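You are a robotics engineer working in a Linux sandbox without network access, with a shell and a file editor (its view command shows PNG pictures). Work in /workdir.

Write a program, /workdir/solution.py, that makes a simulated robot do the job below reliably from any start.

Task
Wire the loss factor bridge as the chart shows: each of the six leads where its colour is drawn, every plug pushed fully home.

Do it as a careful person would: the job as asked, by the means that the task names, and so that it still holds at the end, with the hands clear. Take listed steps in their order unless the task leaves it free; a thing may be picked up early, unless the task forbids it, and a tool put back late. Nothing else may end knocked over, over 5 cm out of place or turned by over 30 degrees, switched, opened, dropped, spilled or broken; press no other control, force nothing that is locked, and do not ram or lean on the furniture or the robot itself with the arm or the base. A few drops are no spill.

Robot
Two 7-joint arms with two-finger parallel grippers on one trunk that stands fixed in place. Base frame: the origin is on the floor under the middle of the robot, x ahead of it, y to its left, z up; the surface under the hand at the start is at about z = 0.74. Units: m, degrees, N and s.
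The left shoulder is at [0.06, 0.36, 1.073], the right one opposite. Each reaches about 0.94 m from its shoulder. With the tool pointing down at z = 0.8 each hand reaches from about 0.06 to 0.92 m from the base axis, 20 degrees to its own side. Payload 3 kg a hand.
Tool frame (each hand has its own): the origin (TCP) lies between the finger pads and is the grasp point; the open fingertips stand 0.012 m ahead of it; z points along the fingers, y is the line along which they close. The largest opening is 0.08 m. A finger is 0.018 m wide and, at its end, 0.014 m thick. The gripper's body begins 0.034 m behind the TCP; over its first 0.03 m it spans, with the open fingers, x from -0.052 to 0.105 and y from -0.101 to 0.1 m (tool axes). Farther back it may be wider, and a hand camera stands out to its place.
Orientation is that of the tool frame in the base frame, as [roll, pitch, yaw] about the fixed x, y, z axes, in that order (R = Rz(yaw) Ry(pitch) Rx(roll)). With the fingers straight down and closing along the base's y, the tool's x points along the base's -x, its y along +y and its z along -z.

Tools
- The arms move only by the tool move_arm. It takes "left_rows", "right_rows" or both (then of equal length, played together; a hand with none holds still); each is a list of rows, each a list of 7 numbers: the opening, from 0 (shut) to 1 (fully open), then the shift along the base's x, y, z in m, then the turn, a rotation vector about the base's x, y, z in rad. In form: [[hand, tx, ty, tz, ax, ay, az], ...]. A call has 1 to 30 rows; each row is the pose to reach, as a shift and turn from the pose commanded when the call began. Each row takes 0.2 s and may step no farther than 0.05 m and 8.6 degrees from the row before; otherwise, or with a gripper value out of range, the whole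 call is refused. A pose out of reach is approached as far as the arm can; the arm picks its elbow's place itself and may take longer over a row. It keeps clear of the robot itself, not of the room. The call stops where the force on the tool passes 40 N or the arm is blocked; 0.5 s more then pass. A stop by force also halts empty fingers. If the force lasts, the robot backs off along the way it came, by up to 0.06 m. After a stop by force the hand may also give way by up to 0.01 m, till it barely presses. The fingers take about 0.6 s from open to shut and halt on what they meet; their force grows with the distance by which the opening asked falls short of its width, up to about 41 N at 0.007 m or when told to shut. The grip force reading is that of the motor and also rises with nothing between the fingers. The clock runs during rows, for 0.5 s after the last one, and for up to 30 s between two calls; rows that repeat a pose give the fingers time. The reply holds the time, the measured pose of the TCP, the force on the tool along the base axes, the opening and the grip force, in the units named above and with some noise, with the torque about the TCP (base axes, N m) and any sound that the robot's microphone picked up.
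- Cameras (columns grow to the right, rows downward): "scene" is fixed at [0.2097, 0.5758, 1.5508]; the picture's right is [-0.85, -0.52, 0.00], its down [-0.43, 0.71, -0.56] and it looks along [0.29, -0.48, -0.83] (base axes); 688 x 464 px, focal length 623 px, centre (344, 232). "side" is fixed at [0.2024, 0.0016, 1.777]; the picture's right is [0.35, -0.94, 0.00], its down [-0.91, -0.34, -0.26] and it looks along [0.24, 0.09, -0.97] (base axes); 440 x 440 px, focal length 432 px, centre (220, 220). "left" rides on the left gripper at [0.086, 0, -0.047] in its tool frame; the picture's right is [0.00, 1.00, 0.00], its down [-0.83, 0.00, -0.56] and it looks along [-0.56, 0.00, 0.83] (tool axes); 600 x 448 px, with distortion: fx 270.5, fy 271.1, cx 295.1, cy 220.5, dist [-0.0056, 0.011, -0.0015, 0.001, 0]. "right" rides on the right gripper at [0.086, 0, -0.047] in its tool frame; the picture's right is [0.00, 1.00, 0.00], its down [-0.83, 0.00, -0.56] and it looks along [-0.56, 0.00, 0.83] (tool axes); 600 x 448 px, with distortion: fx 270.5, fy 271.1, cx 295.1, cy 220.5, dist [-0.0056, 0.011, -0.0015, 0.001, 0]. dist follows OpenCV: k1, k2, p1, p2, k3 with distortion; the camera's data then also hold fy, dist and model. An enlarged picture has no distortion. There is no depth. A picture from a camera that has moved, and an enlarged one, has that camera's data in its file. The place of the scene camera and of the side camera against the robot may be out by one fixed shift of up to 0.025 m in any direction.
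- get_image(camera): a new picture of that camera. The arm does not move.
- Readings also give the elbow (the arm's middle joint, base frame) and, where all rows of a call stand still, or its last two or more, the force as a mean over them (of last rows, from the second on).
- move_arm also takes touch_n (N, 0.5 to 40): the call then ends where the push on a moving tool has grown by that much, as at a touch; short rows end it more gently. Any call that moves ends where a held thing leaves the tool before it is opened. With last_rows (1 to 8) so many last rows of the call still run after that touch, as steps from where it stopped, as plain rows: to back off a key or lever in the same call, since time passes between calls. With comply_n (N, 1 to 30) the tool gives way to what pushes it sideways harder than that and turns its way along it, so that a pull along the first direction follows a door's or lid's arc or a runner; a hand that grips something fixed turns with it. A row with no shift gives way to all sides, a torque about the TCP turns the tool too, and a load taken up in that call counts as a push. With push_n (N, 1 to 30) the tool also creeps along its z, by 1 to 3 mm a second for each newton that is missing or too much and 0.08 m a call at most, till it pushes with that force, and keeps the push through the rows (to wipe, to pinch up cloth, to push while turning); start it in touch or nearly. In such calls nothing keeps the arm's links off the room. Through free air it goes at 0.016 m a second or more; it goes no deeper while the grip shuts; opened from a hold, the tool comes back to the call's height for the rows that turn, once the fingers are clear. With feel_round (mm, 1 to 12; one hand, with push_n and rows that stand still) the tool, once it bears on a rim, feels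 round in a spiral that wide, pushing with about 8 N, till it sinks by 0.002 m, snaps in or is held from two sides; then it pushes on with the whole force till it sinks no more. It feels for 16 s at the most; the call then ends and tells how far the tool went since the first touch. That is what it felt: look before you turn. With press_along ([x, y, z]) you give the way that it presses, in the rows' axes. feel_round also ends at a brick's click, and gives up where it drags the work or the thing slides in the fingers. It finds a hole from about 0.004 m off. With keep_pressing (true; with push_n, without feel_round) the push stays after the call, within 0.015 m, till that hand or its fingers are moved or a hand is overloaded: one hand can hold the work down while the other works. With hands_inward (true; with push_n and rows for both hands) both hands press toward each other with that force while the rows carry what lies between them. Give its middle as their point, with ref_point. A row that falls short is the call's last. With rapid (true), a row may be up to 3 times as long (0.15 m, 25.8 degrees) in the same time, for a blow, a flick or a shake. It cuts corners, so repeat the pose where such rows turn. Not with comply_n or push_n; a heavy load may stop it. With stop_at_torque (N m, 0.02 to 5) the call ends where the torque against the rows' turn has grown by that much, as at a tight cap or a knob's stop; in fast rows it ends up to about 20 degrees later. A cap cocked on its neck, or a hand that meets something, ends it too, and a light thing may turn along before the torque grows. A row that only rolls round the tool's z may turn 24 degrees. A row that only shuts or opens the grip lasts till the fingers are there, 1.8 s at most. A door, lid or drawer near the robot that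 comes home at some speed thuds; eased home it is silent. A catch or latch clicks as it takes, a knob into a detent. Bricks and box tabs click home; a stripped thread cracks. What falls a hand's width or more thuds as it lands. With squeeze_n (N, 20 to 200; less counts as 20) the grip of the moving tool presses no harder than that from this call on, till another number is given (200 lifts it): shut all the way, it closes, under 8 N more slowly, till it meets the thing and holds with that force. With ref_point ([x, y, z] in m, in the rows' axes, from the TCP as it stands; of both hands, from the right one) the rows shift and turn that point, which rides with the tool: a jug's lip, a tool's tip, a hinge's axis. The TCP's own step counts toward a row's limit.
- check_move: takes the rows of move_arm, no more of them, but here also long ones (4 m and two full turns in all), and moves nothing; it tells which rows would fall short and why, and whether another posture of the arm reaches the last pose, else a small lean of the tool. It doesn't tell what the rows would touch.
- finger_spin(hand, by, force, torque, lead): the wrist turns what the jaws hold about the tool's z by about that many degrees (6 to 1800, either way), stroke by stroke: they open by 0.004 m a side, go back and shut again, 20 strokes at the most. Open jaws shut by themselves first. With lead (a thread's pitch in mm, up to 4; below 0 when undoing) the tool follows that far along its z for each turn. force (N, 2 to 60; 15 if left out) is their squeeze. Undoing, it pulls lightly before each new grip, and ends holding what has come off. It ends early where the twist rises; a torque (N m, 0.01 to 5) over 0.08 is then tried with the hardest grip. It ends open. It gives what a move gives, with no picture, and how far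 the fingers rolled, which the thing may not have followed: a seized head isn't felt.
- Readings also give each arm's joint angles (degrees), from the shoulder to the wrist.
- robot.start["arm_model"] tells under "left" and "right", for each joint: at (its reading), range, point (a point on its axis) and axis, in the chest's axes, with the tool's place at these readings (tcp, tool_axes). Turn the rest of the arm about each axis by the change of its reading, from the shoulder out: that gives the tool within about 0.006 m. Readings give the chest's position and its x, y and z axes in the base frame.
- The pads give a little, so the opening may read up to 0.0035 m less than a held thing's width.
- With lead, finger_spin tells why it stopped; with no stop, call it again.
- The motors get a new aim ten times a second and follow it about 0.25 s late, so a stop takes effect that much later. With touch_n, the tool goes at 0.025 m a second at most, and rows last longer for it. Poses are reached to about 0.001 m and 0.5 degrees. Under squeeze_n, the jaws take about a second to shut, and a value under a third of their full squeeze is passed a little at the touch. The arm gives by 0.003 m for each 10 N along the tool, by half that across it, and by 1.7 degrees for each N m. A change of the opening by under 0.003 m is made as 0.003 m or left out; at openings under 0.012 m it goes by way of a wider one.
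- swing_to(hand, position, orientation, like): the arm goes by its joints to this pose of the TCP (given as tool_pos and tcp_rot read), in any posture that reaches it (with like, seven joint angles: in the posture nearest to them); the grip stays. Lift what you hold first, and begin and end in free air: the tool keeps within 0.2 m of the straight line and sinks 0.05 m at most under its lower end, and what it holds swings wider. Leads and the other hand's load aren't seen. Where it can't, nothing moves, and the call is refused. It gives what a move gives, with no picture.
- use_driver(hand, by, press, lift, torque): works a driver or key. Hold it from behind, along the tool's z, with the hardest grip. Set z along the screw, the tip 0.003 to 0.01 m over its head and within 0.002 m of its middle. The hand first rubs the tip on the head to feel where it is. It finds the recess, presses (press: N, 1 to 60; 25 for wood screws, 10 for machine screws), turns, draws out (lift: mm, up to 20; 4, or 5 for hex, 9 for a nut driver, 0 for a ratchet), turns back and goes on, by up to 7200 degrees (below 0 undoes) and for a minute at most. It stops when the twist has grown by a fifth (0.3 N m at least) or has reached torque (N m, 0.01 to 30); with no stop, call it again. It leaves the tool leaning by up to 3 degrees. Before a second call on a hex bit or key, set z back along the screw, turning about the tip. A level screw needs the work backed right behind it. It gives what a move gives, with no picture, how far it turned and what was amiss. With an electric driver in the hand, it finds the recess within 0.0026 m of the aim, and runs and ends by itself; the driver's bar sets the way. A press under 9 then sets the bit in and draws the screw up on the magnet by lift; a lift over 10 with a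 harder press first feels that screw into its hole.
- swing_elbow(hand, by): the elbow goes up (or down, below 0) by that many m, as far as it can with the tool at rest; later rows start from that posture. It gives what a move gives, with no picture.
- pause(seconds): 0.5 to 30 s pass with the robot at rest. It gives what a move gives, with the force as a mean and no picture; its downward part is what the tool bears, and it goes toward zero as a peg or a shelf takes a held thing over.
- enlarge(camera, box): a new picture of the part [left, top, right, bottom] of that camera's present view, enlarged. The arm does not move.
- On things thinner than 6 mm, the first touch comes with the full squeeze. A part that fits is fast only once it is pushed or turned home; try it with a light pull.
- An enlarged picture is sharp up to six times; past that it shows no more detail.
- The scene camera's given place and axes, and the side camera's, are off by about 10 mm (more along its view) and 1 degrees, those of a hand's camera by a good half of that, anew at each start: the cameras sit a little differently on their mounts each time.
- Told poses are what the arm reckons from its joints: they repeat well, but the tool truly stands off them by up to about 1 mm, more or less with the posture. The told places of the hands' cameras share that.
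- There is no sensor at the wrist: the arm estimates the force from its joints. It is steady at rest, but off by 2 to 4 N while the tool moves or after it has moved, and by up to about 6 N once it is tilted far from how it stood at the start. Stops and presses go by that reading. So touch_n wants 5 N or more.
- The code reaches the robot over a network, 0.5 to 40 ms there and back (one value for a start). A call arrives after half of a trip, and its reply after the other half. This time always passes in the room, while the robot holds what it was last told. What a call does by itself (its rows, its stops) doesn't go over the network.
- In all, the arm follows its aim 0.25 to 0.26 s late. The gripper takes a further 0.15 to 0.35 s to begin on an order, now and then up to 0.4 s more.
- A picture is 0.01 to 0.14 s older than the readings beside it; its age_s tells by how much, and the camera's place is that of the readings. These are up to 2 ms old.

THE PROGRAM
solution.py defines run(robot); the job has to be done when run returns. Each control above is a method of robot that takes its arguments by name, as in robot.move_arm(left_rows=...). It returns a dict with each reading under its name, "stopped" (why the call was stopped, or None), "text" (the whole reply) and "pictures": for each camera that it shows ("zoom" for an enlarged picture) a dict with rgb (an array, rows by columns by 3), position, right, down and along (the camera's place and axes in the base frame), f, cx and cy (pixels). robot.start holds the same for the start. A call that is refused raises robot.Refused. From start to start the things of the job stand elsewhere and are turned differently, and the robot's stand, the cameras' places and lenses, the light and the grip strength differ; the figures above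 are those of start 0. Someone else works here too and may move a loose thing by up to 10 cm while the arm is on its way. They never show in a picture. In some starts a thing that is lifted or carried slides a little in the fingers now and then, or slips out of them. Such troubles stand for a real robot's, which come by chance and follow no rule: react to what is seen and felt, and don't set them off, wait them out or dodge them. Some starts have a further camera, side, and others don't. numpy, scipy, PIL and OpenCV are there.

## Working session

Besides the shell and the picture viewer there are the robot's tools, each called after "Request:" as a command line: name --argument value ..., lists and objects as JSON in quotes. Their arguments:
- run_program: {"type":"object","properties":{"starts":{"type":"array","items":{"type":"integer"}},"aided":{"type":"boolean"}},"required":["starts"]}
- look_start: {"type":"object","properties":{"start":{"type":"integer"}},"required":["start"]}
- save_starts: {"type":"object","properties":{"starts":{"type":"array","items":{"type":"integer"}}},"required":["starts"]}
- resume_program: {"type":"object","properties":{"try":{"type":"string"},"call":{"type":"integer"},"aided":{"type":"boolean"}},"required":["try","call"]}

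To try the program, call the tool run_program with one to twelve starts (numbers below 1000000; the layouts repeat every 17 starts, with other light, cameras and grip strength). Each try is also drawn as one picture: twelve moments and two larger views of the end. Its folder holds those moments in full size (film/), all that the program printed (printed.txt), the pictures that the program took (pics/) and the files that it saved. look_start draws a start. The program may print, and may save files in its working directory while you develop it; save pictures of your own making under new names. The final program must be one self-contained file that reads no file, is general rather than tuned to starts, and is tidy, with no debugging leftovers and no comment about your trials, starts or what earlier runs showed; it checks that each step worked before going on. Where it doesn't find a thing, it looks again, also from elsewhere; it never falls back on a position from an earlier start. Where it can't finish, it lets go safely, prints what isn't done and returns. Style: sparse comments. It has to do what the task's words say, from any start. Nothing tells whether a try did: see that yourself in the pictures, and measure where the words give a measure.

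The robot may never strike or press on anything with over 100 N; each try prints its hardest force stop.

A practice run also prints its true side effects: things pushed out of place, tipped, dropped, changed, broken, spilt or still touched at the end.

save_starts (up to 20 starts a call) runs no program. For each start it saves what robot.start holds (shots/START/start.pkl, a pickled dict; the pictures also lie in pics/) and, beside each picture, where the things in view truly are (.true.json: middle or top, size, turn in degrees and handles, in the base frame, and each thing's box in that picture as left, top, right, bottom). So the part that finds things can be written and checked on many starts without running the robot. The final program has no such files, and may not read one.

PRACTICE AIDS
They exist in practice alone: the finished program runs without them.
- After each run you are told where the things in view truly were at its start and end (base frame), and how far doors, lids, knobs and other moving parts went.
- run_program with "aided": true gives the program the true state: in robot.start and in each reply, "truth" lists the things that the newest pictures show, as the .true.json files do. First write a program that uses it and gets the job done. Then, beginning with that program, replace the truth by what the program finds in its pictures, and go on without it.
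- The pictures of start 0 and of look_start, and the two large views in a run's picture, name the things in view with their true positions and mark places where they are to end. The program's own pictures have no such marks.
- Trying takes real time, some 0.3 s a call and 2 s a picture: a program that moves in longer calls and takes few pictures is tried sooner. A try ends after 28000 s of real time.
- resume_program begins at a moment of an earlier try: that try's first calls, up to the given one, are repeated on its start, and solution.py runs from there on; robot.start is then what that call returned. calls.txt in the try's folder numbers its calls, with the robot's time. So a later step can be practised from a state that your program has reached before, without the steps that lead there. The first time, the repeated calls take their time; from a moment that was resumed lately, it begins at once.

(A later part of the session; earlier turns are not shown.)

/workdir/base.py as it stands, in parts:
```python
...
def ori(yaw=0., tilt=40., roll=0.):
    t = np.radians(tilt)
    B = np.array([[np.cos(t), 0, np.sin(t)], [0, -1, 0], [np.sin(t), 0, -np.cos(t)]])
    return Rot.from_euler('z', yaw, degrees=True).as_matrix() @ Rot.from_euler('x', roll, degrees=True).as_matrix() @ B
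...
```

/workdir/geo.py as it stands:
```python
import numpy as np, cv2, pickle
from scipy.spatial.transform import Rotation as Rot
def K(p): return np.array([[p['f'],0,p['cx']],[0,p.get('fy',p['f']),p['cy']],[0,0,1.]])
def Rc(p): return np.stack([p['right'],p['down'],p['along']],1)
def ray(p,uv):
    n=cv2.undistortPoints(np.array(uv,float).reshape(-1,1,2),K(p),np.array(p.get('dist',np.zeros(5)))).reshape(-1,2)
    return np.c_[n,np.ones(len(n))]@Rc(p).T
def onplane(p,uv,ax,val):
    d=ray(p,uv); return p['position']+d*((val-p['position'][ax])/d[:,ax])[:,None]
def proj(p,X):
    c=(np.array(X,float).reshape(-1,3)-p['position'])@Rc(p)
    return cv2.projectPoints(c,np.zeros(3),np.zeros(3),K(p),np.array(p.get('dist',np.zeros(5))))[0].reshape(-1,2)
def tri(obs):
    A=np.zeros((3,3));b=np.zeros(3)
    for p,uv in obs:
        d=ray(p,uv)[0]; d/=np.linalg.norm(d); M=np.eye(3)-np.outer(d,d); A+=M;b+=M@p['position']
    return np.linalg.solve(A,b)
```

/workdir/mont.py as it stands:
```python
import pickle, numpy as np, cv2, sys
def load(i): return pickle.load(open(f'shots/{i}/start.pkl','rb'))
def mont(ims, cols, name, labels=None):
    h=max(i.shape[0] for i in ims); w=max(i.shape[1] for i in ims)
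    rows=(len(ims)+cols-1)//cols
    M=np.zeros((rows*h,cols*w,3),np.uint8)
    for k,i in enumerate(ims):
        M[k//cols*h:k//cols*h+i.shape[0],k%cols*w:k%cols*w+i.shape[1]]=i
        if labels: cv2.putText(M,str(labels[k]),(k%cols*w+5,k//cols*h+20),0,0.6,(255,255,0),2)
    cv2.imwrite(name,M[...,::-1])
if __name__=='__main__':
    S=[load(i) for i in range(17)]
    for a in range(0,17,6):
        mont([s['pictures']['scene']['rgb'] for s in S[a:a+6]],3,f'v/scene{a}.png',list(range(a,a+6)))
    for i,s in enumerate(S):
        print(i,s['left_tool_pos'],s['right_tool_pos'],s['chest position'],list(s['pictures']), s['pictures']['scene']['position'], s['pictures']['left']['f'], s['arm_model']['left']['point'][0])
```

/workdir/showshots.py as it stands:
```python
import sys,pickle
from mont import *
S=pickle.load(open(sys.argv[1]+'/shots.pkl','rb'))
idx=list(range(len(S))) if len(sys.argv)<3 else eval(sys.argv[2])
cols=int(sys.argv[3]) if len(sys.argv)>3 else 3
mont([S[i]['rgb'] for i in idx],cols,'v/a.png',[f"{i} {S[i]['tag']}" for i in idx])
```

View /workdir/v/a.png

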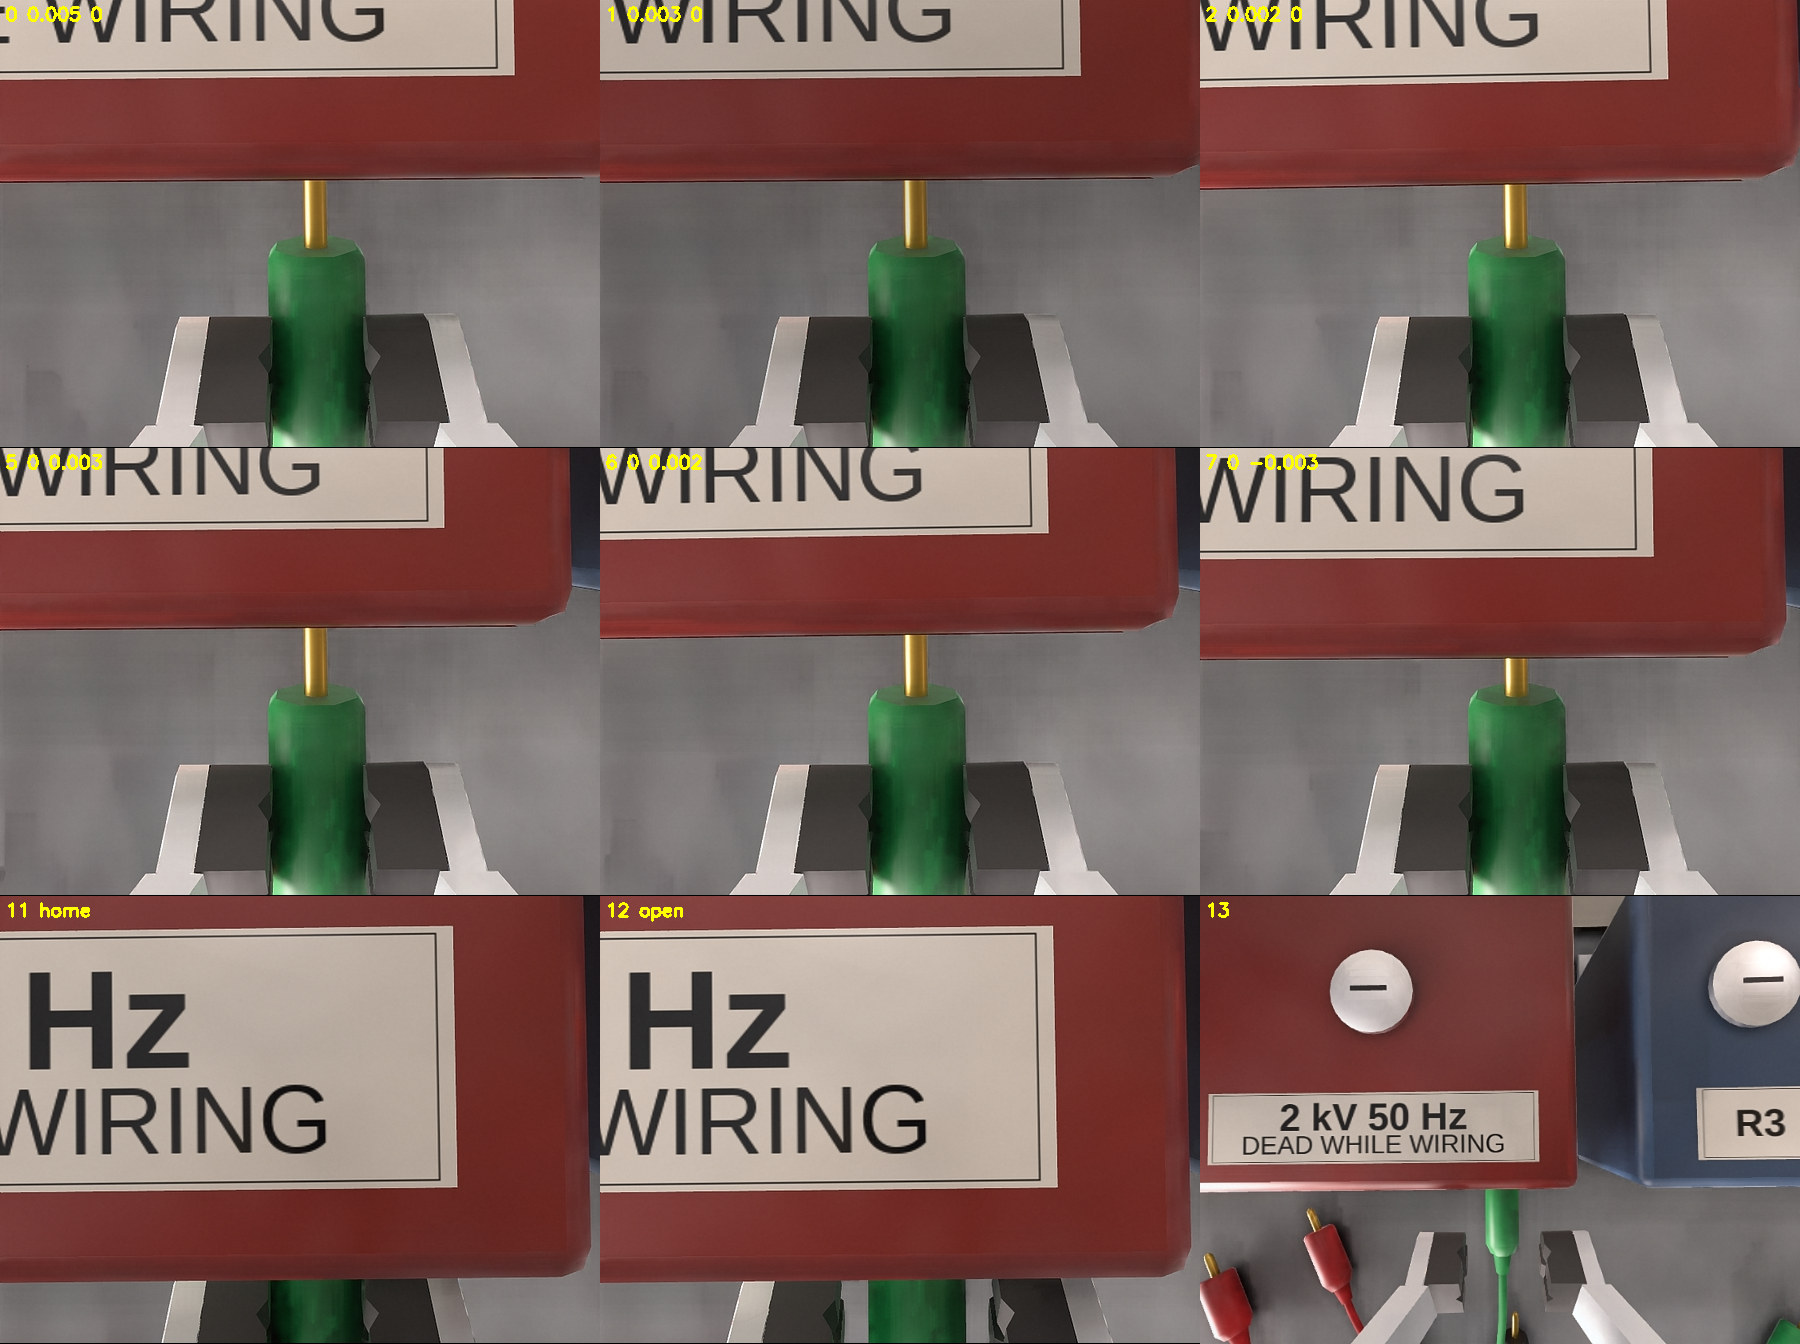

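```bash
cd /workdir
cat > kin.py <<'E'
import numpy as np, pickle
from scipy.spatial.transform import Rotation as Rot
from base import ori
class Kin:
    def __init__(s,m):
        s.at=np.radians(m['at']); s.lo,s.hi=np.radians(m['range']).T
        s.pt=np.array(m['point'])+[0,0,1.073]; s.ax=np.array(m['axis']); s.ax/=np.linalg.norm(s.ax,axis=1)[:,None]
        s.tcp=np.array(m['tcp'])+[0,0,1.073]; s.R=np.array(m['tool_axes']).T
    def fk(s,q):
        R=np.eye(3);t=np.zeros(3);P=[];A=[]
        Rs=Rot.from_rotvec(s.ax*(q-s.at)[:,None]).as_matrix()
        for i in range(7):
            P.append(R@s.pt[i]+t);A.append(R@s.ax[i])
            t=t+R@(s.pt[i]-Rs[i]@s.pt[i]);R=R@Rs[i]
        return R@s.tcp+t,R@s.R,np.array(P),np.array(A)
    def ik(s,p,R,q,n=80):
        q=q.copy()
        for _ in range(n):
            x,Q,P,A=s.fk(q); e=np.r_[p-x,0.3*Rot.from_matrix(R@Q.T).as_rotvec()]
            if np.linalg.norm(e)<3e-4: return q
            J=np.r_[np.cross(A,x-P).T,0.3*A.T]
            d=J.T@np.linalg.solve(J@J.T+1e-4*np.eye(6),e); d*=min(1,0.3/np.abs(d).max())
            q=np.clip(q+d,s.lo+0.05,s.hi-0.05)
        return None
if __name__=='__main__':
    s=pickle.load(open('shots/0/start.pkl','rb')); k=Kin(s['arm_model']['right'])
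    q0=np.radians([22.9,44.0,17.0,103.7,-88.0,29.6,-68.5]); print(k.fk(q0)[:2])
    for yaw in (-10,0,10):
      for x in (0.58,0.65,0.72,0.76):
        o=[]
        for y in np.arange(0,0.45,0.05):
            q=k.ik(np.array([x,y,0.789]),ori(yaw,35),q0); o.append('  - ' if q is None else f'{np.degrees(q[3]):4.0f}')
        print(yaw,x,' '.join(o))
    for p in ([0.5,0.0,0.757],[0.5,-0.4,0.757],[0.55,0.2,0.757]):
        for sg in (1,-1):
            q=k.ik(np.array(p),ori(0,35),q0)
            for yaw in range(0,361,10):
                if q is None: break
                q=k.ik(np.array(p),ori(sg*yaw,35),q)
                if yaw%60==0 and q is not None: print(p,sg*yaw,np.degrees(q).round())
E
python3 kin.py
```

```text
(array([0.5951647 , 0.05907832, 0.78896104]), array([[ 8.18928676e-01, -6.00405096e-03,  5.73869415e-01],
       [-5.05202182e-03, -9.99984655e-01, -3.26285511e-03],
       [ 5.73879387e-01, -2.26188275e-04, -8.18946829e-01]]))
-10 0.58  113  106   98   89   78   63   33   -    - 
-10 0.65  101   94   86   76   62   34   -    -    - 
-10 0.72   87   80   70   55   -    -    -    -    - 
-10 0.76   78   69   56   -    -    -    -    -    - 
0 0.58  113  107  100   92   82   69   48   -    - 
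0 0.65  102   96   88   79   66   47   -    -    - 
0 0.72   88   82   73   60   37   -    -    -    - 
0 0.76   79   71   60   41   -    -    -    -    - 
10 0.58  112  107  101   93   84   72   55   -    - 
10 0.65  101   96   89   81   70   53   -    -    - 
10 0.72   89   83   74   63   45   -    -    -    - 
10 0.76   80   73   63   47   -    -    -    -    - 
[0.5, 0.0, 0.757] 0 [  25.   36.   14.  122. -106.   28.  -45.]
[0.5, 0.0, 0.757] 60 [  -0.   48.   32.  110. -161.    0.  -62.]
[0.5, 0.0, 0.757] 0 [  25.   36.   14.  122. -106.   28.  -45.]
[0.5, 0.0, 0.757] -60 [ 30.  43.  19. 108. -58.  59. -31.]
[0.5, 0.0, 0.757] -120 [ 27.  52.  19.  89. -24.  78.  -3.]
[0.5, 0.0, 0.757] -180 [17. 50. 19. 95.  5. 67. 31.]
[0.5, 0.0, 0.757] -240 [  9.  41.  25. 118.  40.  31.  53.]
[0.5, -0.4, 0.757] 0 [ -60.   37.   43.  140. -161.   22.  -50.]
[0.5, -0.4, 0.757] 60 [ -60.   53.   36.  117. -161.  -21. -113.]
[0.5, -0.4, 0.757] 0 [ -60.   37.   43.  140. -161.   22.  -50.]
[0.5, -0.4, 0.757] -60 [ -50.   36.   46.  143. -109.   52.  -32.]
[0.5, -0.4, 0.757] -120 [-45.  44.  48. 127. -68.  71.  -7.]
[0.5, -0.4, 0.757] -180 [-51.  49.  47. 117. -38.  72.  23.]
[0.5, -0.4, 0.757] -240 [-66.  47.  48. 129. -16.  47.  54.]
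[0.5, -0.4, 0.757] -300 [-75.  47.  52. 149.   5.  -1.  82.]
[0.55, 0.2, 0.757] 0 [ 35.  58.  22.  84. -81.  41. -72.]
[0.55, 0.2, 0.757] 60 [  18.   64.   29.   87.  -81.    7. -137.]
[0.55, 0.2, 0.757] 0 [ 35.  58.  22.  84. -81.  41. -72.]
[0.55, 0.2, 0.757] -60 [ 49.  82.  22.  34. -53.  87. -51.]
```

```bash
cd /workdir; mkdir -p src
cat > src/10_base.py <<'E'
"""Wires the loss factor bridge: six leads, twelve plugs, as the chart shows."""
import cv2
import numpy as np
from scipy import ndimage
from scipy.optimize import least_squares
from scipy.spatial.transform import Rotation

TABLE_Z = 0.74
SOCKET_Z = TABLE_Z + 0.040
UP = np.array([0.0, 0.0, 1.0])
SIDE = {"left": 1, "right": -1}
FULL_GAP = 0.08

# Socket colours of each instrument from left to right; sockets are numbered in this order.
PANELS = (("red", "black", "black"), ("red", "red", "green"),
          ("black", "black", "green", "black"), ("red", "black"))
PANEL_OF = [k for k, panel in enumerate(PANELS) for _ in panel]


class Trouble(Exception):
    """A step did not work."""


def unit(v):
    return np.asarray(v, float) / np.linalg.norm(v)


def wrap(angle):
    return (angle + 180.0) % 360.0 - 180.0


def heading(yaw):
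    return np.array([np.cos(np.radians(yaw)), np.sin(np.radians(yaw)), 0.0])


def yaw_of(v):
    return float(np.degrees(np.arctan2(v[1], v[0])))


FINGERS_DOWN = np.diag([1.0, -1.0, -1.0])


def attitude(angles):
    """Tool axes for (yaw, tilt, roll): the camera side faces yaw and the fingers lean that way by tilt."""
    yaw, tilt, roll = angles
    return Rotation.from_euler("ZXY", [yaw, roll, -tilt], degrees=True).as_matrix() @ FINGERS_DOWN


def angles_of(axes, near_yaw):
    yaw, roll, pitch = Rotation.from_matrix(axes @ FINGERS_DOWN).as_euler("ZXY", degrees=True)
    return np.array([near_yaw + wrap(yaw - near_yaw), -pitch, roll])


class View:
    """A picture with its camera model, corrected by the hand's measured camera mount."""

    def __init__(self, picture, mount):
        self.rgb = picture.get("rgb")
        self.told_axes = np.stack([picture["right"], picture["down"], picture["along"]], 1)
        self.told_position = np.array(picture["position"], float)
        self.focal = np.array([picture["f"], picture.get("fy", picture["f"])])
        self.centre = np.array([picture["cx"], picture["cy"]]) - 0.5
        self.dist = np.array(picture.get("dist", np.zeros(5)), float)
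        self.set_mount(mount)

    def set_mount(self, mount):
        self.axes = self.told_axes @ Rotation.from_rotvec(mount[:3]).as_matrix()
        self.position = self.told_position + self.told_axes @ mount[3:]

    def project(self, points):
        local = (np.asarray(points, float) - self.position) @ self.axes
        n = local[..., :2] / np.maximum(local[..., 2:], 1e-3)
        if self.dist.any():
            k1, k2, p1, p2, k3 = self.dist
            x, y = np.clip(n[..., 0], -2, 2), np.clip(n[..., 1], -2, 2)
            r2 = x * x + y * y
            gain = 1 + r2 * (k1 + r2 * (k2 + r2 * k3))
            n = np.stack([x * gain + 2 * p1 * x * y + p2 * (r2 + 2 * x * x),
                          y * gain + 2 * p2 * x * y + p1 * (r2 + 2 * y * y)], -1)
        return n * self.focal + self.centre

    def rays(self, pixels):
        n = (np.asarray(pixels, float).reshape(-1, 1, 2) - self.centre) / self.focal
        n = cv2.undistortPoints(n, np.eye(3), self.dist).reshape(-1, 2)
        return np.c_[n, np.ones(len(n))] @ self.axes.T

    def on_level(self, pixels, z):
        d = self.rays(pixels)
        return self.position + d * ((z - self.position[2]) / np.minimum(d[:, 2], -1e-3))[:, None]

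    def sees(self, points, margin=2):
        uv = self.project(points)
        rows, cols = self.rgb.shape[:2]
        return ((uv >= margin) & (uv <= np.array([cols, rows]) - 1 - margin)).all(-1)

    def sample(self, grid, image=None):
        uv = self.project(grid).astype(np.float32)
        image = self.rgb if image is None else image
        return cv2.remap(image, uv[..., 0], uv[..., 1], cv2.INTER_LINEAR, borderMode=cv2.BORDER_REPLICATE)


class Arm:
    """One arm: keeps its commanded pose, moves it along straight lines and takes pictures."""

    def __init__(self, robot, name):
        self.robot, self.name, self.side = robot, name, SIDE[name]
        self.reply = robot.start
        self.angles = np.array([180.0 * self.side, 0.0, 0.0])
        self.sync()
        self.gap = min(self.read("finger_gap"), FULL_GAP)
        self.mount = np.zeros(6)
        self.lens = robot.start["pictures"][name]
        camera = View(self.lens, self.mount)
        self.camera_at = (camera.position - self.position) @ self.axes()
        self.camera_axes = self.axes().T @ camera.axes

    def read(self, what):
        return self.reply[f"{self.name}_{what}"]

    def at(self):
        return np.array(self.read("tool_pos"))

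    def axes(self):
        return Rotation.from_euler("xyz", self.read("tcp_rot"), degrees=True).as_matrix()

    def force(self):
        return np.array(self.read("wrist_force"))

    def sync(self):
        self.position, self.angles = self.at(), angles_of(self.axes(), self.angles[0])

    def row(self, position, angles, gap):
        turn = Rotation.from_matrix(attitude(angles) @ attitude(self.angles).T).as_rotvec()
        return [float(v) for v in (gap / FULL_GAP, *(position - self.position), *turn)]

    def poses_along(self, waypoints, step, turn):
        poses, (p0, a0) = [], (self.position, self.angles)
        for p1, a1 in waypoints:
            p1 = p0 if p1 is None else np.array(p1, float)
            a1 = a0 if a1 is None else np.array(a1, float)
            n = int(np.ceil(max(np.linalg.norm(p1 - p0) / step, np.linalg.norm(a1 - a0) / turn, 1e-6)))
            poses += [(p0 + (p1 - p0) * k / n, a0 + (a1 - a0) * k / n) for k in range(1, n + 1)]
            p0, a0 = p1, a1
        return poses

    def follow(self, waypoints, gap=None, step=0.04, turn=7.0, rest=1, **options):
        """Moves through (position, angles) waypoints; True if the last one was reached."""
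        self.gap = self.gap if gap is None else gap
        poses = self.poses_along(waypoints, step, turn)
        poses += [poses[-1]] * rest
        while poses:
            count = 30 if abs(poses[min(len(poses), 30) - 1][1][0] - self.angles[0]) < 150 else 20
            batch, poses = poses[:count], poses[count:]
            rows = [self.row(p, a, self.gap) for p, a in batch]
            self.reply = self.robot.move_arm(**{f"{self.name}_rows": rows}, **options)
            self.position, self.angles = batch[-1]
            off_turn = Rotation.from_matrix(self.axes() @ attitude(self.angles).T).magnitude()
            if self.reply["stopped"] or np.linalg.norm(self.at() - self.position) > 0.012 or off_turn > 0.06:
                self.sync()
                return False
        return True

    def go(self, position=None, angles=None, **options):
        return self.follow([(position, angles)], **options)

    def camera(self, position=None, angles=None):
        """The camera model, without a picture, at the present or a given pose."""
        position = self.at() if position is None else position
        axes = self.axes() if angles is None else attitude(angles)
        right, down, along = (axes @ self.camera_axes).T
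        return View(dict(self.lens, position=position + axes @ self.camera_at, right=right, down=down, along=along),
                    self.mount)

    def aimed(self, target, distance, angles, lift=0.0):
        """The TCP position at which the camera looks at target, which shows lift degrees above the middle."""
        axes = attitude(angles)
        sight = axes @ self.camera_axes @ [0.0, -np.sin(np.radians(lift)), np.cos(np.radians(lift))]
        return np.asarray(target) - distance * sight - axes @ self.camera_at

    def picture(self, box=None):
        if box is None:
            return View(self.robot.get_image(camera=self.name)["pictures"][self.name], self.mount)
        return View(self.robot.enlarge(camera=self.name, box=box)["pictures"]["zoom"], self.mount)

    def close_up(self, points, margin):
        """An enlarged picture that holds the points with a margin in metres round them."""
        camera = self.camera()
        points = np.atleast_2d(points)
        uv = camera.project(points)
        pad = margin * camera.focal[0] / np.maximum((points - camera.position) @ camera.axes[:, 2], 0.03).min()
        size = np.array(camera.rgb.shape[1::-1])
        extent = np.clip(uv.max(0) - uv.min(0) + 2 * pad, size / 6, size)
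        corner = np.clip((uv.max(0) + uv.min(0) - extent) / 2, 0, size - extent)
        return self.picture([int(v) for v in (*corner, *(corner + extent))])

    def park(self):
        spot = np.array([0.42, 0.56 * self.side, 1.02])
        if np.linalg.norm(self.position - spot) > 0.01:
            above = np.r_[self.position[:2], max(self.position[2], 0.92)]
            self.follow([(above, None), (spot, (35 * self.side, 15, 0))], rest=0)
E
cat > src/20_sockets.py <<'E'


def socket_blobs(view):
    """Round red, green or black spots on white panels, as (position at socket height, colour)."""
    rgb = cv2.GaussianBlur(view.rgb, (0, 0), 0.7).astype(np.float32)
    low = rgb.min(2)
    paper = cv2.morphologyEx(low, cv2.MORPH_CLOSE, np.ones((61, 61), np.uint8))
    ink = (low < 0.55 * paper).astype(np.uint8)
    found = []
    contours, tree = cv2.findContours(ink, cv2.RETR_CCOMP, cv2.CHAIN_APPROX_NONE)
    for contour, links in zip(contours, tree[0] if contours else []):
        area = cv2.contourArea(contour)
        if links[3] >= 0 or not 60 < area < 4000:
            continue
        blob = cv2.drawContours(np.zeros_like(ink), [contour], -1, 1, -1)
        blob = cv2.morphologyEx(blob, cv2.MORPH_OPEN, disc(int(0.25 * np.sqrt(area))))
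        if blob.sum() < 0.5 * area:
            continue
        contour = max(cv2.findContours(blob, cv2.RETR_EXTERNAL, cv2.CHAIN_APPROX_NONE)[0], key=len)
        if len(contour) < 12:
            continue
        middle, sizes, _ = cv2.fitEllipse(contour)
        place = view.on_level(middle, SOCKET_Z)[0]
        depth = (place - view.position) @ view.axes[:, 2]
        width = np.sqrt(sizes[0] * sizes[1]) * depth / view.focal[0]
        roundness = cv2.contourArea(contour) / (np.pi * sizes[0] * sizes[1] / 4)
        if not (0.014 < width < 0.028 and roundness > 0.93 and min(sizes) > 0.45 * max(sizes)
                and ink[blob > 0].mean() > 0.8 and place[0] < 1.0):
            continue
        r, g, b = np.median(rgb[blob > 0], 0)
        found.append((place, "red" if r > 1.8 * g else "green" if g > 1.4 * r else "black"))
    return found


def disc(radius):
    return cv2.getStructuringElement(cv2.MORPH_ELLIPSE, (2 * radius + 1,) * 2)


def label_sockets(blobs):
    """The twelve socket positions, if the spots hold the four panels side by side."""
    spots = []
    for place, colour in blobs:
        if all(np.linalg.norm(place - other) > 0.02 for other, _ in spots):
            spots.append((place, colour))

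    def extend(chain):
        n = len(chain)
        if n == len(PANEL_OF):
            return chain
        colour = PANELS[PANEL_OF[n]][n - PANEL_OF.index(PANEL_OF[n])]
        low, high = (0.034, 0.054) if n and PANEL_OF[n] == PANEL_OF[n - 1] else (0.055, 0.17)
        for place, seen in sorted(spots, key=lambda spot: -spot[0][1]):
            gap = place - chain[-1] if n else None
            if seen == colour and (n == 0 or (low < np.linalg.norm(gap) < high and -gap[1] > abs(gap[0]))):
                whole = extend(chain + [place])
                if whole:
                    return whole
        return None

    chain = extend([])
    return None if chain is None else np.array(chain)


def panel_normals(sockets):
    """For each socket the direction in which a plug goes in."""
    normals = []
    for panel in PANEL_OF:
        row = sockets[np.array(PANEL_OF) == panel]
        normals.append(unit(np.cross(row[0] - row[-1], UP)))
    return np.array(normals)


def find_ring(view, guess, normal, reach):
    """The pixel of the bright ring round a socket's hole within reach of the guess, or None."""
    pitch = 0.00015
    sight = unit(guess - view.position)
    if sight @ normal < 0.3 or not view.sees(guess, 8):
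        return None
    across = np.cross(normal, UP)
    half, search = 30, int(reach / pitch)
    ticks = np.arange(-half - search, half + search + 1) * pitch
    patch = view.sample(guess + ticks[None, :, None] * across - ticks[:, None, None] * UP)
    radius = np.hypot(*np.meshgrid(*[np.arange(-half, half + 1) * pitch] * 2))
    ring = np.exp(-((radius - 0.0028) / 0.0004) ** 2) - 0.5 * (radius < 0.0023)
    score = cv2.matchTemplate(patch.min(2).astype(np.float32), ring.astype(np.float32), cv2.TM_CCOEFF_NORMED)
    _, best, _, (col, row) = cv2.minMaxLoc(score)
    if best < 0.6 or not (0 < col < 2 * search and 0 < row < 2 * search):
        return None
    place = guess + (col - search) * pitch * across - (row - search) * pitch * UP
    return view.project(place) if view.sees(place, 6) else None


def adjust(sightings, sockets, mount):
    """Fits a hand's camera mount and the socket positions to (view, socket, pixel) sightings."""
    views = list({id(view): view for view, _, _ in sightings}.values())
    groups = [(view, [k for v, k, _ in sightings if v is view], np.array([uv for v, _, uv in sightings if v is view]))
              for view in views]

    def places(x):
        return np.c_[x[7:].reshape(-1, 2), np.full(len(sockets), x[6])]

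    def residuals(x):
        parts = [x[:3] / 0.02, x[3:6] / 0.01, [(x[6] - SOCKET_Z) / 0.001], (x[7:] - sockets[:, :2].ravel()) / 0.03]
        for view, numbers, pixels in groups:
            view.set_mount(x[:6])
            points = places(x)[numbers]
            depth = (points - view.position) @ view.axes[:, 2]
            parts.append(((view.project(points) - pixels) * depth[:, None] / view.focal / 0.0006).ravel())
        return np.concatenate(parts)

    fit = least_squares(residuals, np.r_[mount, SOCKET_Z, sockets[:, :2].ravel()], loss="soft_l1", x_scale=0.001)
    misfit = np.median(np.abs(residuals(fit.x)[7 + 2 * len(sockets):])) * 0.0006
    return fit.x[:6], places(fit.x), misfit


def find_sockets(arm):
    """Looks at the row of instruments from the front until all twelve sockets are told apart."""
    for x, y, z in ((0.44, 0.04, 0.96), (0.40, -0.04, 1.0), (0.48, 0.16, 0.98), (0.50, -0.10, 0.94)):
        arm.go((x, y * arm.side, z), (180 * arm.side, -22, 0))
        views = [arm.picture(box) for box in ([0, 40, 300, 264], [150, 40, 450, 264], [300, 40, 600, 264])]
        sockets = label_sockets([blob for view in views for blob in socket_blobs(view)])
        if sockets is not None:
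            return sockets
    raise Trouble("the sockets were not found")


def calibrate(arm, sockets):
    """Views the arm's near sockets from several sides; sets its camera mount and returns better positions."""
    own = np.arange(0, 8) if arm.side > 0 else np.arange(4, 12)
    middle = sockets[own].mean(0)
    facing = yaw_of(panel_normals(sockets).mean(0))
    views = []
    for yaw, tilt, roll, distance, lift in ((180, -20, 0, 0.27, -5), (150, -10, 0, 0.27, -12), (35, 45, 0, 0.24, 28),
                                            (0, 50, 20, 0.24, 26), (0, 50, -20, 0.24, 26), (0, 35, 0, 0.19, 33)):
        angles = (facing + yaw * arm.side, tilt, roll * arm.side)
        spot = arm.aimed(middle, distance, angles, lift)
        high = np.r_[spot[:2], max(spot[2], 0.93)] if abs(angles[0] - arm.angles[0]) > 60 else spot
        arm.follow([(high, angles), (spot, angles)], rest=2)
        views += [arm.close_up(sockets[half], 0.02) for half in (own[:4], own[4:])]
    for reach in (0.012, 0.008, 0.003):
        normals = panel_normals(sockets)
        sightings = [(view, k, find_ring(view, sockets[k], normals[k], reach)) for view in views for k in range(12)]
        sightings = [s for s in sightings if s[2] is not None]
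        if len(sightings) < 12:
            raise Trouble(f"the {arm.name} camera could not be calibrated")
        arm.mount, sockets, misfit = adjust(sightings, sockets, arm.mount)
        for view in views:
            view.set_mount(arm.mount)
        print(arm.name, len(sightings), misfit, np.degrees(arm.mount[:3]).round(2), (arm.mount[3:]*1000).round(1), sockets[0,2])  # DBG
    return sockets
E
cat > src/debug.py <<'E'


import pickle as _pk, time as _tm, zlib as _z
class _Rec:
    def __init__(s, r):
        s._r = r; s.Refused = r.Refused; s.start = r.start; s._f = open('log.pkl', 'wb'); s.n = 0
        s._dump('start', {}, r.start)
    def _dump(s, name, kw, rep):
        rep = dict(rep)
        rep['pictures'] = {c: dict(p, rgb=cv2.imencode('.png', p['rgb'])[1]) for c, p in rep.get('pictures', {}).items()}
        _pk.dump((name, kw, rep), s._f); s._f.flush()
    def __getattr__(s, name):
        def call(**kw):
            rep = getattr(s._r, name)(**kw); s.n += 1; s._dump(name, kw, rep)
            if rep.get('stopped'): print(f'    [{s.n}] {name} stopped:', rep['stopped'][:110])
            return rep
        return call
_run = run
_print = print
_REC = [None]
def print(*a, **k):
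    _print(f'[{_REC[0].n}]' if _REC[0] else '', *a, **k)
def run(robot):
    np.set_printoptions(precision=4, suppress=True, linewidth=200)
    _REC[0] = _Rec(robot); t = _tm.time()
    try: _run(_REC[0])
    finally: print('real', round(_tm.time()-t))
E
cat > src/survey_main.py <<'E'


def run(robot):
    arms = [Arm(robot, n) for n in SIDE]
    for a in arms:
        a.go((0.44, 0.5 * a.side, 1.06), (180 * a.side, 0, 0), rest=0)
    for a in arms:
        s0 = find_sockets(a)
        s = calibrate(a, s0)
        print('SOCK', a.name, s[:, :2].round(4).tolist())
        n = panel_normals(s).mean(0); f = yaw_of(n); left = heading(f + 90); mid = (s[0] + s[-1]) / 2
        for k in (0.12, 0.38):
            ang = (f, 20, 0)
            p = mid - 0.185 * n + k * a.side * left; p[2] = 1.0
            a.go(p, ang); a.picture([80, 0, 520, 330])
        if a.side > 0:
            print(robot.check_move(left_rows=[a.row(np.array([0.6, -0.1, 0.8]), np.array([0, 35, 0]), 0.02), a.row(np.array([0.6, -0.2, 0.8]), np.array([-70, 35, 0]), 0.02), a.row(np.array([0.8, -0.3, 0.8]), np.array([0, 35, 0]), 0.02)]))
            print(robot.check_move(left_rows=[a.row(np.array([0.6, 0.1, 0.8]), np.array([0, 35, 0]), 0.02)]))
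        a.park()
E
cat > replay.py <<'E'
import pickle, cv2, numpy as np, glob
def load(run):
    out=[]; f=open(run+'/log.pkl','rb')
    while True:
        try: n,kw,r=pickle.load(f)
        except EOFError: break
        for p in r['pictures'].values(): p['rgb']=cv2.imdecode(p['rgb'],1)
        out.append((n,kw,r))
    return out
def pic(L,i): return list(L[i][2]['pictures'].values())[0]
E
cat src/10_base.py src/20_sockets.py src/survey_main.py src/debug.py > solution.py; python3 -c "import solution"
```

```text
(no output)
```

Request:
run_program --starts '[0,6]' --aided true

```text
start 0: the program ran to its end; ended at 58 s after 58 calls; force stops 0; side effects: none; picture: runs/007_start0/film.png
truly, at the start (base frame, m): yellow test lead middle [0.393, 0.399, 0.743]; yellow test plug middle [0.536, 0.4, 0.748], turned -103.0 degrees; yellow test plug middle [0.521, 0.336, 0.748], turned -103.0 degrees; red test lead middle [0.433, 0.141, 0.743]; red test plug middle [0.549, 0.226, 0.748], turned -67.0 degrees; red test plug middle [0.575, 0.165, 0.748], turned -67.0 degrees; black test lead middle [0.371, 0.09, 0.744]; black test plug middle [0.512, 0.118, 0.748], turned -92.0 degrees; black test plug middle [0.51, 0.052, 0.748], turned -92.0 degrees; green test lead middle [0.371, -0.104, 0.743]; green test plug middle [0.498, -0.037, 0.748], turned -76.0 degrees; green test plug middle [0.514, -0.101, 0.748], turned -76.0 degrees; red test lead middle [0.407, -0.256, 0.743]; red test plug middle [0.523, -0.173, 0.748], turned -68.0 degrees; red test plug middle [0.548, -0.234, 0.748], turned -68.0 degrees; blue test lead middle [0.477, -0.404, 0.743]
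truly, at the end (base frame, m): yellow test lead middle [0.393, 0.399, 0.743]; yellow test plug middle [0.536, 0.4, 0.748], turned -103.0 degrees; yellow test plug middle [0.521, 0.336, 0.748], turned -103.0 degrees; red test lead middle [0.433, 0.141, 0.743]; red test plug middle [0.549, 0.226, 0.748], turned -67.0 degrees; red test plug middle [0.575, 0.165, 0.748], turned -67.0 degrees; black test lead middle [0.371, 0.09, 0.744]; black test plug middle [0.512, 0.118, 0.748], turned -92.0 degrees; black test plug middle [0.51, 0.052, 0.748], turned -92.0 degrees; green test lead middle [0.371, -0.104, 0.743]; green test plug middle [0.498, -0.037, 0.748], turned -76.0 degrees; green test plug middle [0.514, -0.101, 0.748], turned -76.0 degrees; red test lead middle [0.407, -0.256, 0.743]; red test plug middle [0.523, -0.173, 0.748], turned -68.0 degrees; red test plug middle [0.548, -0.234, 0.748], turned -68.0 degrees; blue test lead middle [0.477, -0.404, 0.743]
], [0.549, 0.154, 0.748]], 'top_z': 0.748}, {'name': 'red test plug', 'centre': [0.549, 0.226, 0.748], 'size': [0.016, 0.016, 0.06], 'yaw': -67.0, 'tilt': 90, 'foot_top_z': [0.74, 0.756]}, {'name': 'red test plug', 'centre': [0.575, 0.165, 0.748], 'size': [0.016, 0.016, 0.06], 'yaw': -67.0, 'tilt': 90, 'foot_top_z': [0.74, 0.756]}, {'name': 'black test lead', 'centre': [0.371, 0.09, 0.744], 'corners': [[0.287, 0.121, 0.744], [0.281, 0.073, 0.742], [0.482, 0.053, 0.748], [0.484, 0.119, 0.748]], 'top_z': 0.748}, {'name': 'black test plug', 'centre': [0.512, 0.118, 0.748], 'size': [0.016, 0.016, 0.06], 'yaw': -92.0, 'tilt': 90, 'foot_top_z': [0.74, 0.756]}, {'name': 'black test plug', 'centre': [0.51, 0.052, 0.748], 'size': [0.016, 0.016, 0.06], 'yaw': -92.0, 'tilt': 90, 'foot_top_z': [0.74, 0.756]}, {'name':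 'green test lead', 'centre': [0.371, -0.104, 0.743], 'corners': [[0.471, -0.044, 0.748], [0.278, -0.102, 0.742], [0.293, -0.148, 0.742], [0.487, -0.108, 0.748]], 'top_z': 0.748}, {'name': 'green test plug', 'centre': [0.498, -0.037, 0.748], 'size': [0.016, 0.016, 0.06], 'yaw': -76.0, 'tilt': 90, 'foot_top_z': [0.74, 0.756]}, {'name': 'green test plug', 'centre': [0.514, -0.101, 0.748], 'size': [0.016, 0.016, 0.06], 'yaw': -76.0, 'tilt': 90, 'foot_top_z': [0.74, 0.756]}, {'name': 'red test lead', 'centre': [0.407, -0.256, 0.743], 'corners': [[0.498, -0.183, 0.748], [0.318, -0.262, 0.742], [0.34, -0.311, 0.742], [0.522, -0.244, 0.748]], 'top_z': 0.748}, {'name': 'red test plug', 'centre': [0.523, -0.173, 0.748], 'size': [0.016, 0.016, 0.06], 'yaw': -68.0, 'tilt': 90, 'foot_top_z': [0.74, 0.756]}, {'name': 'red test plug', 'centre': [0.548, -0.234, 0.748], 'size': [0.016, 0.016, 0.06], 'yaw': -68.0, 'tilt': 90, 'foot_top_z': [0.74, 0.756]}, {'name': 'blue test lead', 'centre': [0.477, -0.404, 0.743], 'corners': [[0.577, -0.345, 0.748], [0.387, -0.396, 0.742], [0.398, -0.447, 0.742], [0.593, -0.41, 0.748]], 'top_z': 0.748}], 'pictures': {}}
[53] right 12 4.0776637639471365e-05 [ 0.72 -0.15  0.16] [ 0.3 -3.2  2.9] 0.7800261687398392
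[53] right 43 0.00016199859739602783 [ 0.76 -0.18  0.38] [-2.1 -2.8  6.7] 0.7796955244338318
[53] right 46 0.00017432937055254772 [ 0.77 -0.17  0.37] [-2.1 -2.8  7. ] 0.7797207235172481
[53] SOCK right [[0.6299, 0.3133], [0.6312, 0.2711], [0.633, 0.2294], [0.6357, 0.158], [0.6239, 0.1017], [0.6247, 0.0582], [0.6251, -0.017], [0.6255, -0.0586], [0.6255, -0.1003], [0.6256, -0.142], [0.6261, -0.2226], [0.6261, -0.2682]]
[58] real 68

start 6: the program crashed; ended at 54 s after 57 calls; force stops 0; side effects: none; picture: runs/007_start6/film.png
truly, at the start (base frame, m): yellow test lead middle [0.328, 0.258, 0.743]; yellow test plug middle [0.471, 0.256, 0.748], turned -104.0 degrees; yellow test plug middle [0.455, 0.193, 0.748], turned -103.0 degrees; red test lead middle [0.396, 0.159, 0.743]; red test plug middle [0.539, 0.168, 0.748], turned -99.0 degrees; red test plug middle [0.528, 0.103, 0.748], turned -100.0 degrees; black test lead middle [0.438, -0.052, 0.743]; black test plug middle [0.552, 0.034, 0.748], turned -66.0 degrees; black test plug middle [0.579, -0.026, 0.748], turned -66.0 degrees; green test lead middle [0.406, -0.202, 0.744]; green test plug middle [0.537, -0.143, 0.748], turned -79.0 degrees; green test plug middle [0.548, -0.206, 0.748], turned -80.0 degrees; red test lead middle [0.385, -0.263, 0.744]; red test plug middle [0.527, -0.252, 0.748], turned -98.0 degrees; red test plug middle [0.519, -0.318, 0.748], turned -99.0 degrees; blue test lead middle [0.411, -0.389, 0.743]
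truly, at the end (base frame, m): yellow test lead middle [0.328, 0.258, 0.743]; yellow test plug middle [0.471, 0.256, 0.748], turned -104.0 degrees; yellow test plug middle [0.455, 0.193, 0.748], turned -103.0 degrees; red test lead middle [0.396, 0.159, 0.743]; red test plug middle [0.539, 0.168, 0.748], turned -99.0 degrees; red test plug middle [0.528, 0.103, 0.748], turned -100.0 degrees; black test lead middle [0.438, -0.052, 0.743]; black test plug middle [0.552, 0.034, 0.748], turned -66.0 degrees; black test plug middle [0.579, -0.026, 0.748], turned -66.0 degrees; green test lead middle [0.406, -0.202, 0.744]; green test plug middle [0.537, -0.143, 0.748], turned -79.0 degrees; green test plug middle [0.548, -0.206, 0.748], turned -80.0 degrees; red test lead middle [0.385, -0.263, 0.744]; red test plug middle [0.527, -0.252, 0.748], turned -98.0 degrees; red test plug middle [0.519, -0.318, 0.748], turned -99.0 degrees; blue test lead middle [0.411, -0.389, 0.743]
', 'centre': [0.539, 0.168, 0.748], 'size': [0.016, 0.016, 0.06], 'yaw': -99.0, 'tilt': 90, 'foot_top_z': [0.74, 0.756]}, {'name': 'red test plug', 'centre': [0.528, 0.103, 0.748], 'size': [0.016, 0.016, 0.06], 'yaw': -100.0, 'tilt': 90, 'foot_top_z': [0.74, 0.756]}, {'name': 'black test lead', 'centre': [0.438, -0.052, 0.743], 'corners': [[0.527, 0.023, 0.748], [0.347, -0.066, 0.742], [0.368, -0.109, 0.742], [0.554, -0.037, 0.748]], 'top_z': 0.748}, {'name': 'black test plug', 'centre': [0.552, 0.034, 0.748], 'size': [0.016, 0.016, 0.06], 'yaw': -66.0, 'tilt': 90, 'foot_top_z': [0.74, 0.756]}, {'name': 'black test plug', 'centre': [0.579, -0.026, 0.748], 'size': [0.016, 0.016, 0.06], 'yaw': -66.0, 'tilt': 90, 'foot_top_z': [0.74, 0.756]}, {'name': 'green test lead', 'centre': [0.406, -0.202, 0.744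], 'corners': [[0.51, -0.148, 0.748], [0.315, -0.195, 0.742], [0.325, -0.242, 0.742], [0.52, -0.211, 0.748]], 'top_z': 0.748}, {'name': 'green test plug', 'centre': [0.537, -0.143, 0.748], 'size': [0.016, 0.016, 0.06], 'yaw': -79.0, 'tilt': 90, 'foot_top_z': [0.74, 0.756]}, {'name': 'green test plug', 'centre': [0.548, -0.206, 0.748], 'size': [0.016, 0.016, 0.06], 'yaw': -80.0, 'tilt': 90, 'foot_top_z': [0.74, 0.756]}, {'name': 'red test lead', 'centre': [0.385, -0.263, 0.744], 'corners': [[0.305, -0.223, 0.746], [0.297, -0.272, 0.743], [0.492, -0.314, 0.748], [0.5, -0.248, 0.748]], 'top_z': 0.748}, {'name': 'red test plug', 'centre': [0.527, -0.252, 0.748], 'size': [0.016, 0.016, 0.06], 'yaw': -98.0, 'tilt': 90, 'foot_top_z': [0.74, 0.756]}, {'name': 'red test plug', 'centre': [0.519, -0.318, 0.748], 'size': [0.016, 0.016, 0.06], 'yaw': -99.0, 'tilt': 90, 'foot_top_z': [0.74, 0.756]}, {'name': 'blue test lead', 'centre': [0.411, -0.389, 0.743], 'corners': [[0.331, -0.345, 0.742], [0.321, -0.396, 0.742], [0.514, -0.441, 0.748], [0.526, -0.376, 0.748]], 'top_z': 0.748}], 'pictures': {}}
[57] real 68
Traceback (most recent call last):
  File "solution.py", line 395, in run
    try: _run(_REC[0])
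         ~~~~^^^^^^^^^
  File "solution.py", line 359, in run
    s = calibrate(a, s0)
  File "solution.py", line 345, in calibrate
    raise Trouble(f"the {arm.name} camera could not be calibrated")
<run_path>.Trouble: the right camera could not be calibrated
```

```bash
cd /workdir; for r in runs/007_start0 runs/007_start6; do cut -c1-330 $r/printed.txt | grep -v '^ ' | head -14; done; python3 - <<'E'
from replay import *
from mont import mont
L=load('runs/007_start6')
for i,(n,kw,r) in enumerate(L):
    if n=='check_move': print({k:v for k,v in r.items() if k!='truth'})
idx=[i for i,(n,kw,r) in enumerate(L) if n=='enlarge']; print(idx)
sel=idx[-15:]
mont([cv2.resize(pic(L,i)['rgb'],None,fx=0.6,fy=0.6,interpolation=cv2.INTER_AREA) for i in sel],5,'v/a.png',sel)
E
```

```text
[24] left 36 4.813543452445028e-05 [-0.35  0.13 -0.02] [-1.9 -3.5 -1.9] 0.7798997948654794
[24] left 46 4.138237667829287e-05 [-0.34  0.1   0.01] [-1.7 -3.4 -1.9] 0.7799035863102624
[24] left 46 5.168329155933157e-05 [-0.33  0.12 -0.  ] [-1.8 -3.4 -1.8] 0.7798829887722822
[24] SOCK left [[0.6256, 0.3024], [0.626, 0.2605], [0.626, 0.2185], [0.6264, 0.1475], [0.6266, 0.1036], [0.6267, 0.0595], [0.6269, -0.0166], [0.6272, -0.0587], [0.6326, -0.0999], [0.6327, -0.142], [0.6333, -0.2238], [0.6334, -0.2701]]
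[29] {'stopped': None, 'text': 'left hand would fall short: row 3 (row 3: the arm is stretched; short by 0.106 m and 33.0 degrees; no clear posture reaches the last pose from here)', 'left hand would fall short': 'row 3 (row 3: the arm is stretched; short by 0.106 m and 33.0 degrees; no clear posture reaches the last pose from h
[30] {'stopped': None, 'text': 'every row is in reach', 'every row is in reach': '', 'truth': [{'name': 'yellow test lead', 'centre': [0.393, 0.399, 0.743], 'corners': [[0.317, 0.442, 0.742], [0.305, 0.391, 0.742], [0.494, 0.342, 0.748], [0.509, 0.407, 0.748]], 'top_z': 0.748}, {'name': 'yellow test plug', 'centre': [0.536, 0.4,
[53] right 12 4.0776637639471365e-05 [ 0.72 -0.15  0.16] [ 0.3 -3.2  2.9] 0.7800261687398392
[53] right 43 0.00016199859739602783 [ 0.76 -0.18  0.38] [-2.1 -2.8  6.7] 0.7796955244338318
[53] right 46 0.00017432937055254772 [ 0.77 -0.17  0.37] [-2.1 -2.8  7. ] 0.7797207235172481
[53] SOCK right [[0.6299, 0.3133], [0.6312, 0.2711], [0.633, 0.2294], [0.6357, 0.158], [0.6239, 0.1017], [0.6247, 0.0582], [0.6251, -0.017], [0.6255, -0.0586], [0.6255, -0.1003], [0.6256, -0.142], [0.6261, -0.2226], [0.6261, -0.2682]]
[58] real 68
[28] left 13 2.1175230583421514e-05 [ 0.33  0.06 -0.15] [ 0.4 -2.   1.7] 0.7800148313877096
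[28] left 47 9.348177714040126e-05 [ 0.51 -0.08  0.01] [ 0.8 -0.9  2.6] 0.7801342113763692
[28] left 48 9.312348018377354e-05 [ 0.55 -0.08  0.01] [ 0.8 -0.7  2.6] 0.7801662485959726
[28] SOCK left [[0.6275, 0.2023], [0.6275, 0.1602], [0.6273, 0.1181], [0.6273, 0.0469], [0.6273, 0.0029], [0.6272, -0.0412], [0.627, -0.1173], [0.627, -0.1593], [0.6385, -0.2051], [0.6385, -0.2484], [0.6384, -0.3313], [0.6384, -0.3788]]
[33] {'stopped': None, 'text': 'left hand would fall short: row 3 (row 3: the arm is stretched; short by 0.106 m and 33.0 degrees; no clear posture reaches the last pose from here)', 'left hand would fall short': 'row 3 (row 3: the arm is stretched; short by 0.106 m and 33.0 degrees; no clear posture reaches the last pose from h
[34] {'stopped': None, 'text': 'every row is in reach', 'every row is in reach': '', 'truth': [{'name': 'yellow test lead', 'centre': [0.328, 0.258, 0.743], 'corners': [[0.249, 0.3, 0.742], [0.24, 0.252, 0.741], [0.428, 0.199, 0.748], [0.444, 0.263, 0.748]], 'top_z': 0.748}, {'name': 'yellow test plug', 'centre': [0.471, 0.256, 
[57] real 68
Traceback (most recent call last):
<run_path>.Trouble: the right camera could not be calibrated
{'stopped': None, 'text': 'left hand would fall short: row 3 (row 3: the arm is stretched; short by 0.106 m and 33.0 degrees; no clear posture reaches the last pose from here)', 'left hand would fall short': 'row 3 (row 3: the arm is stretched; short by 0.106 m and 33.0 degrees; no clear posture reaches the last pose from here)', 'pictures': {}}
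{'stopped': None, 'text': 'every row is in reach', 'every row is in reach': '', 'pictures': {}}
[4, 5, 6, 8, 9, 10, 12, 13, 15, 16, 18, 19, 21, 22, 24, 25, 27, 28, 30, 32, 37, 38, 39, 41, 42, 44, 45, 47, 48, 50, 51, 53, 54, 56, 57]
```

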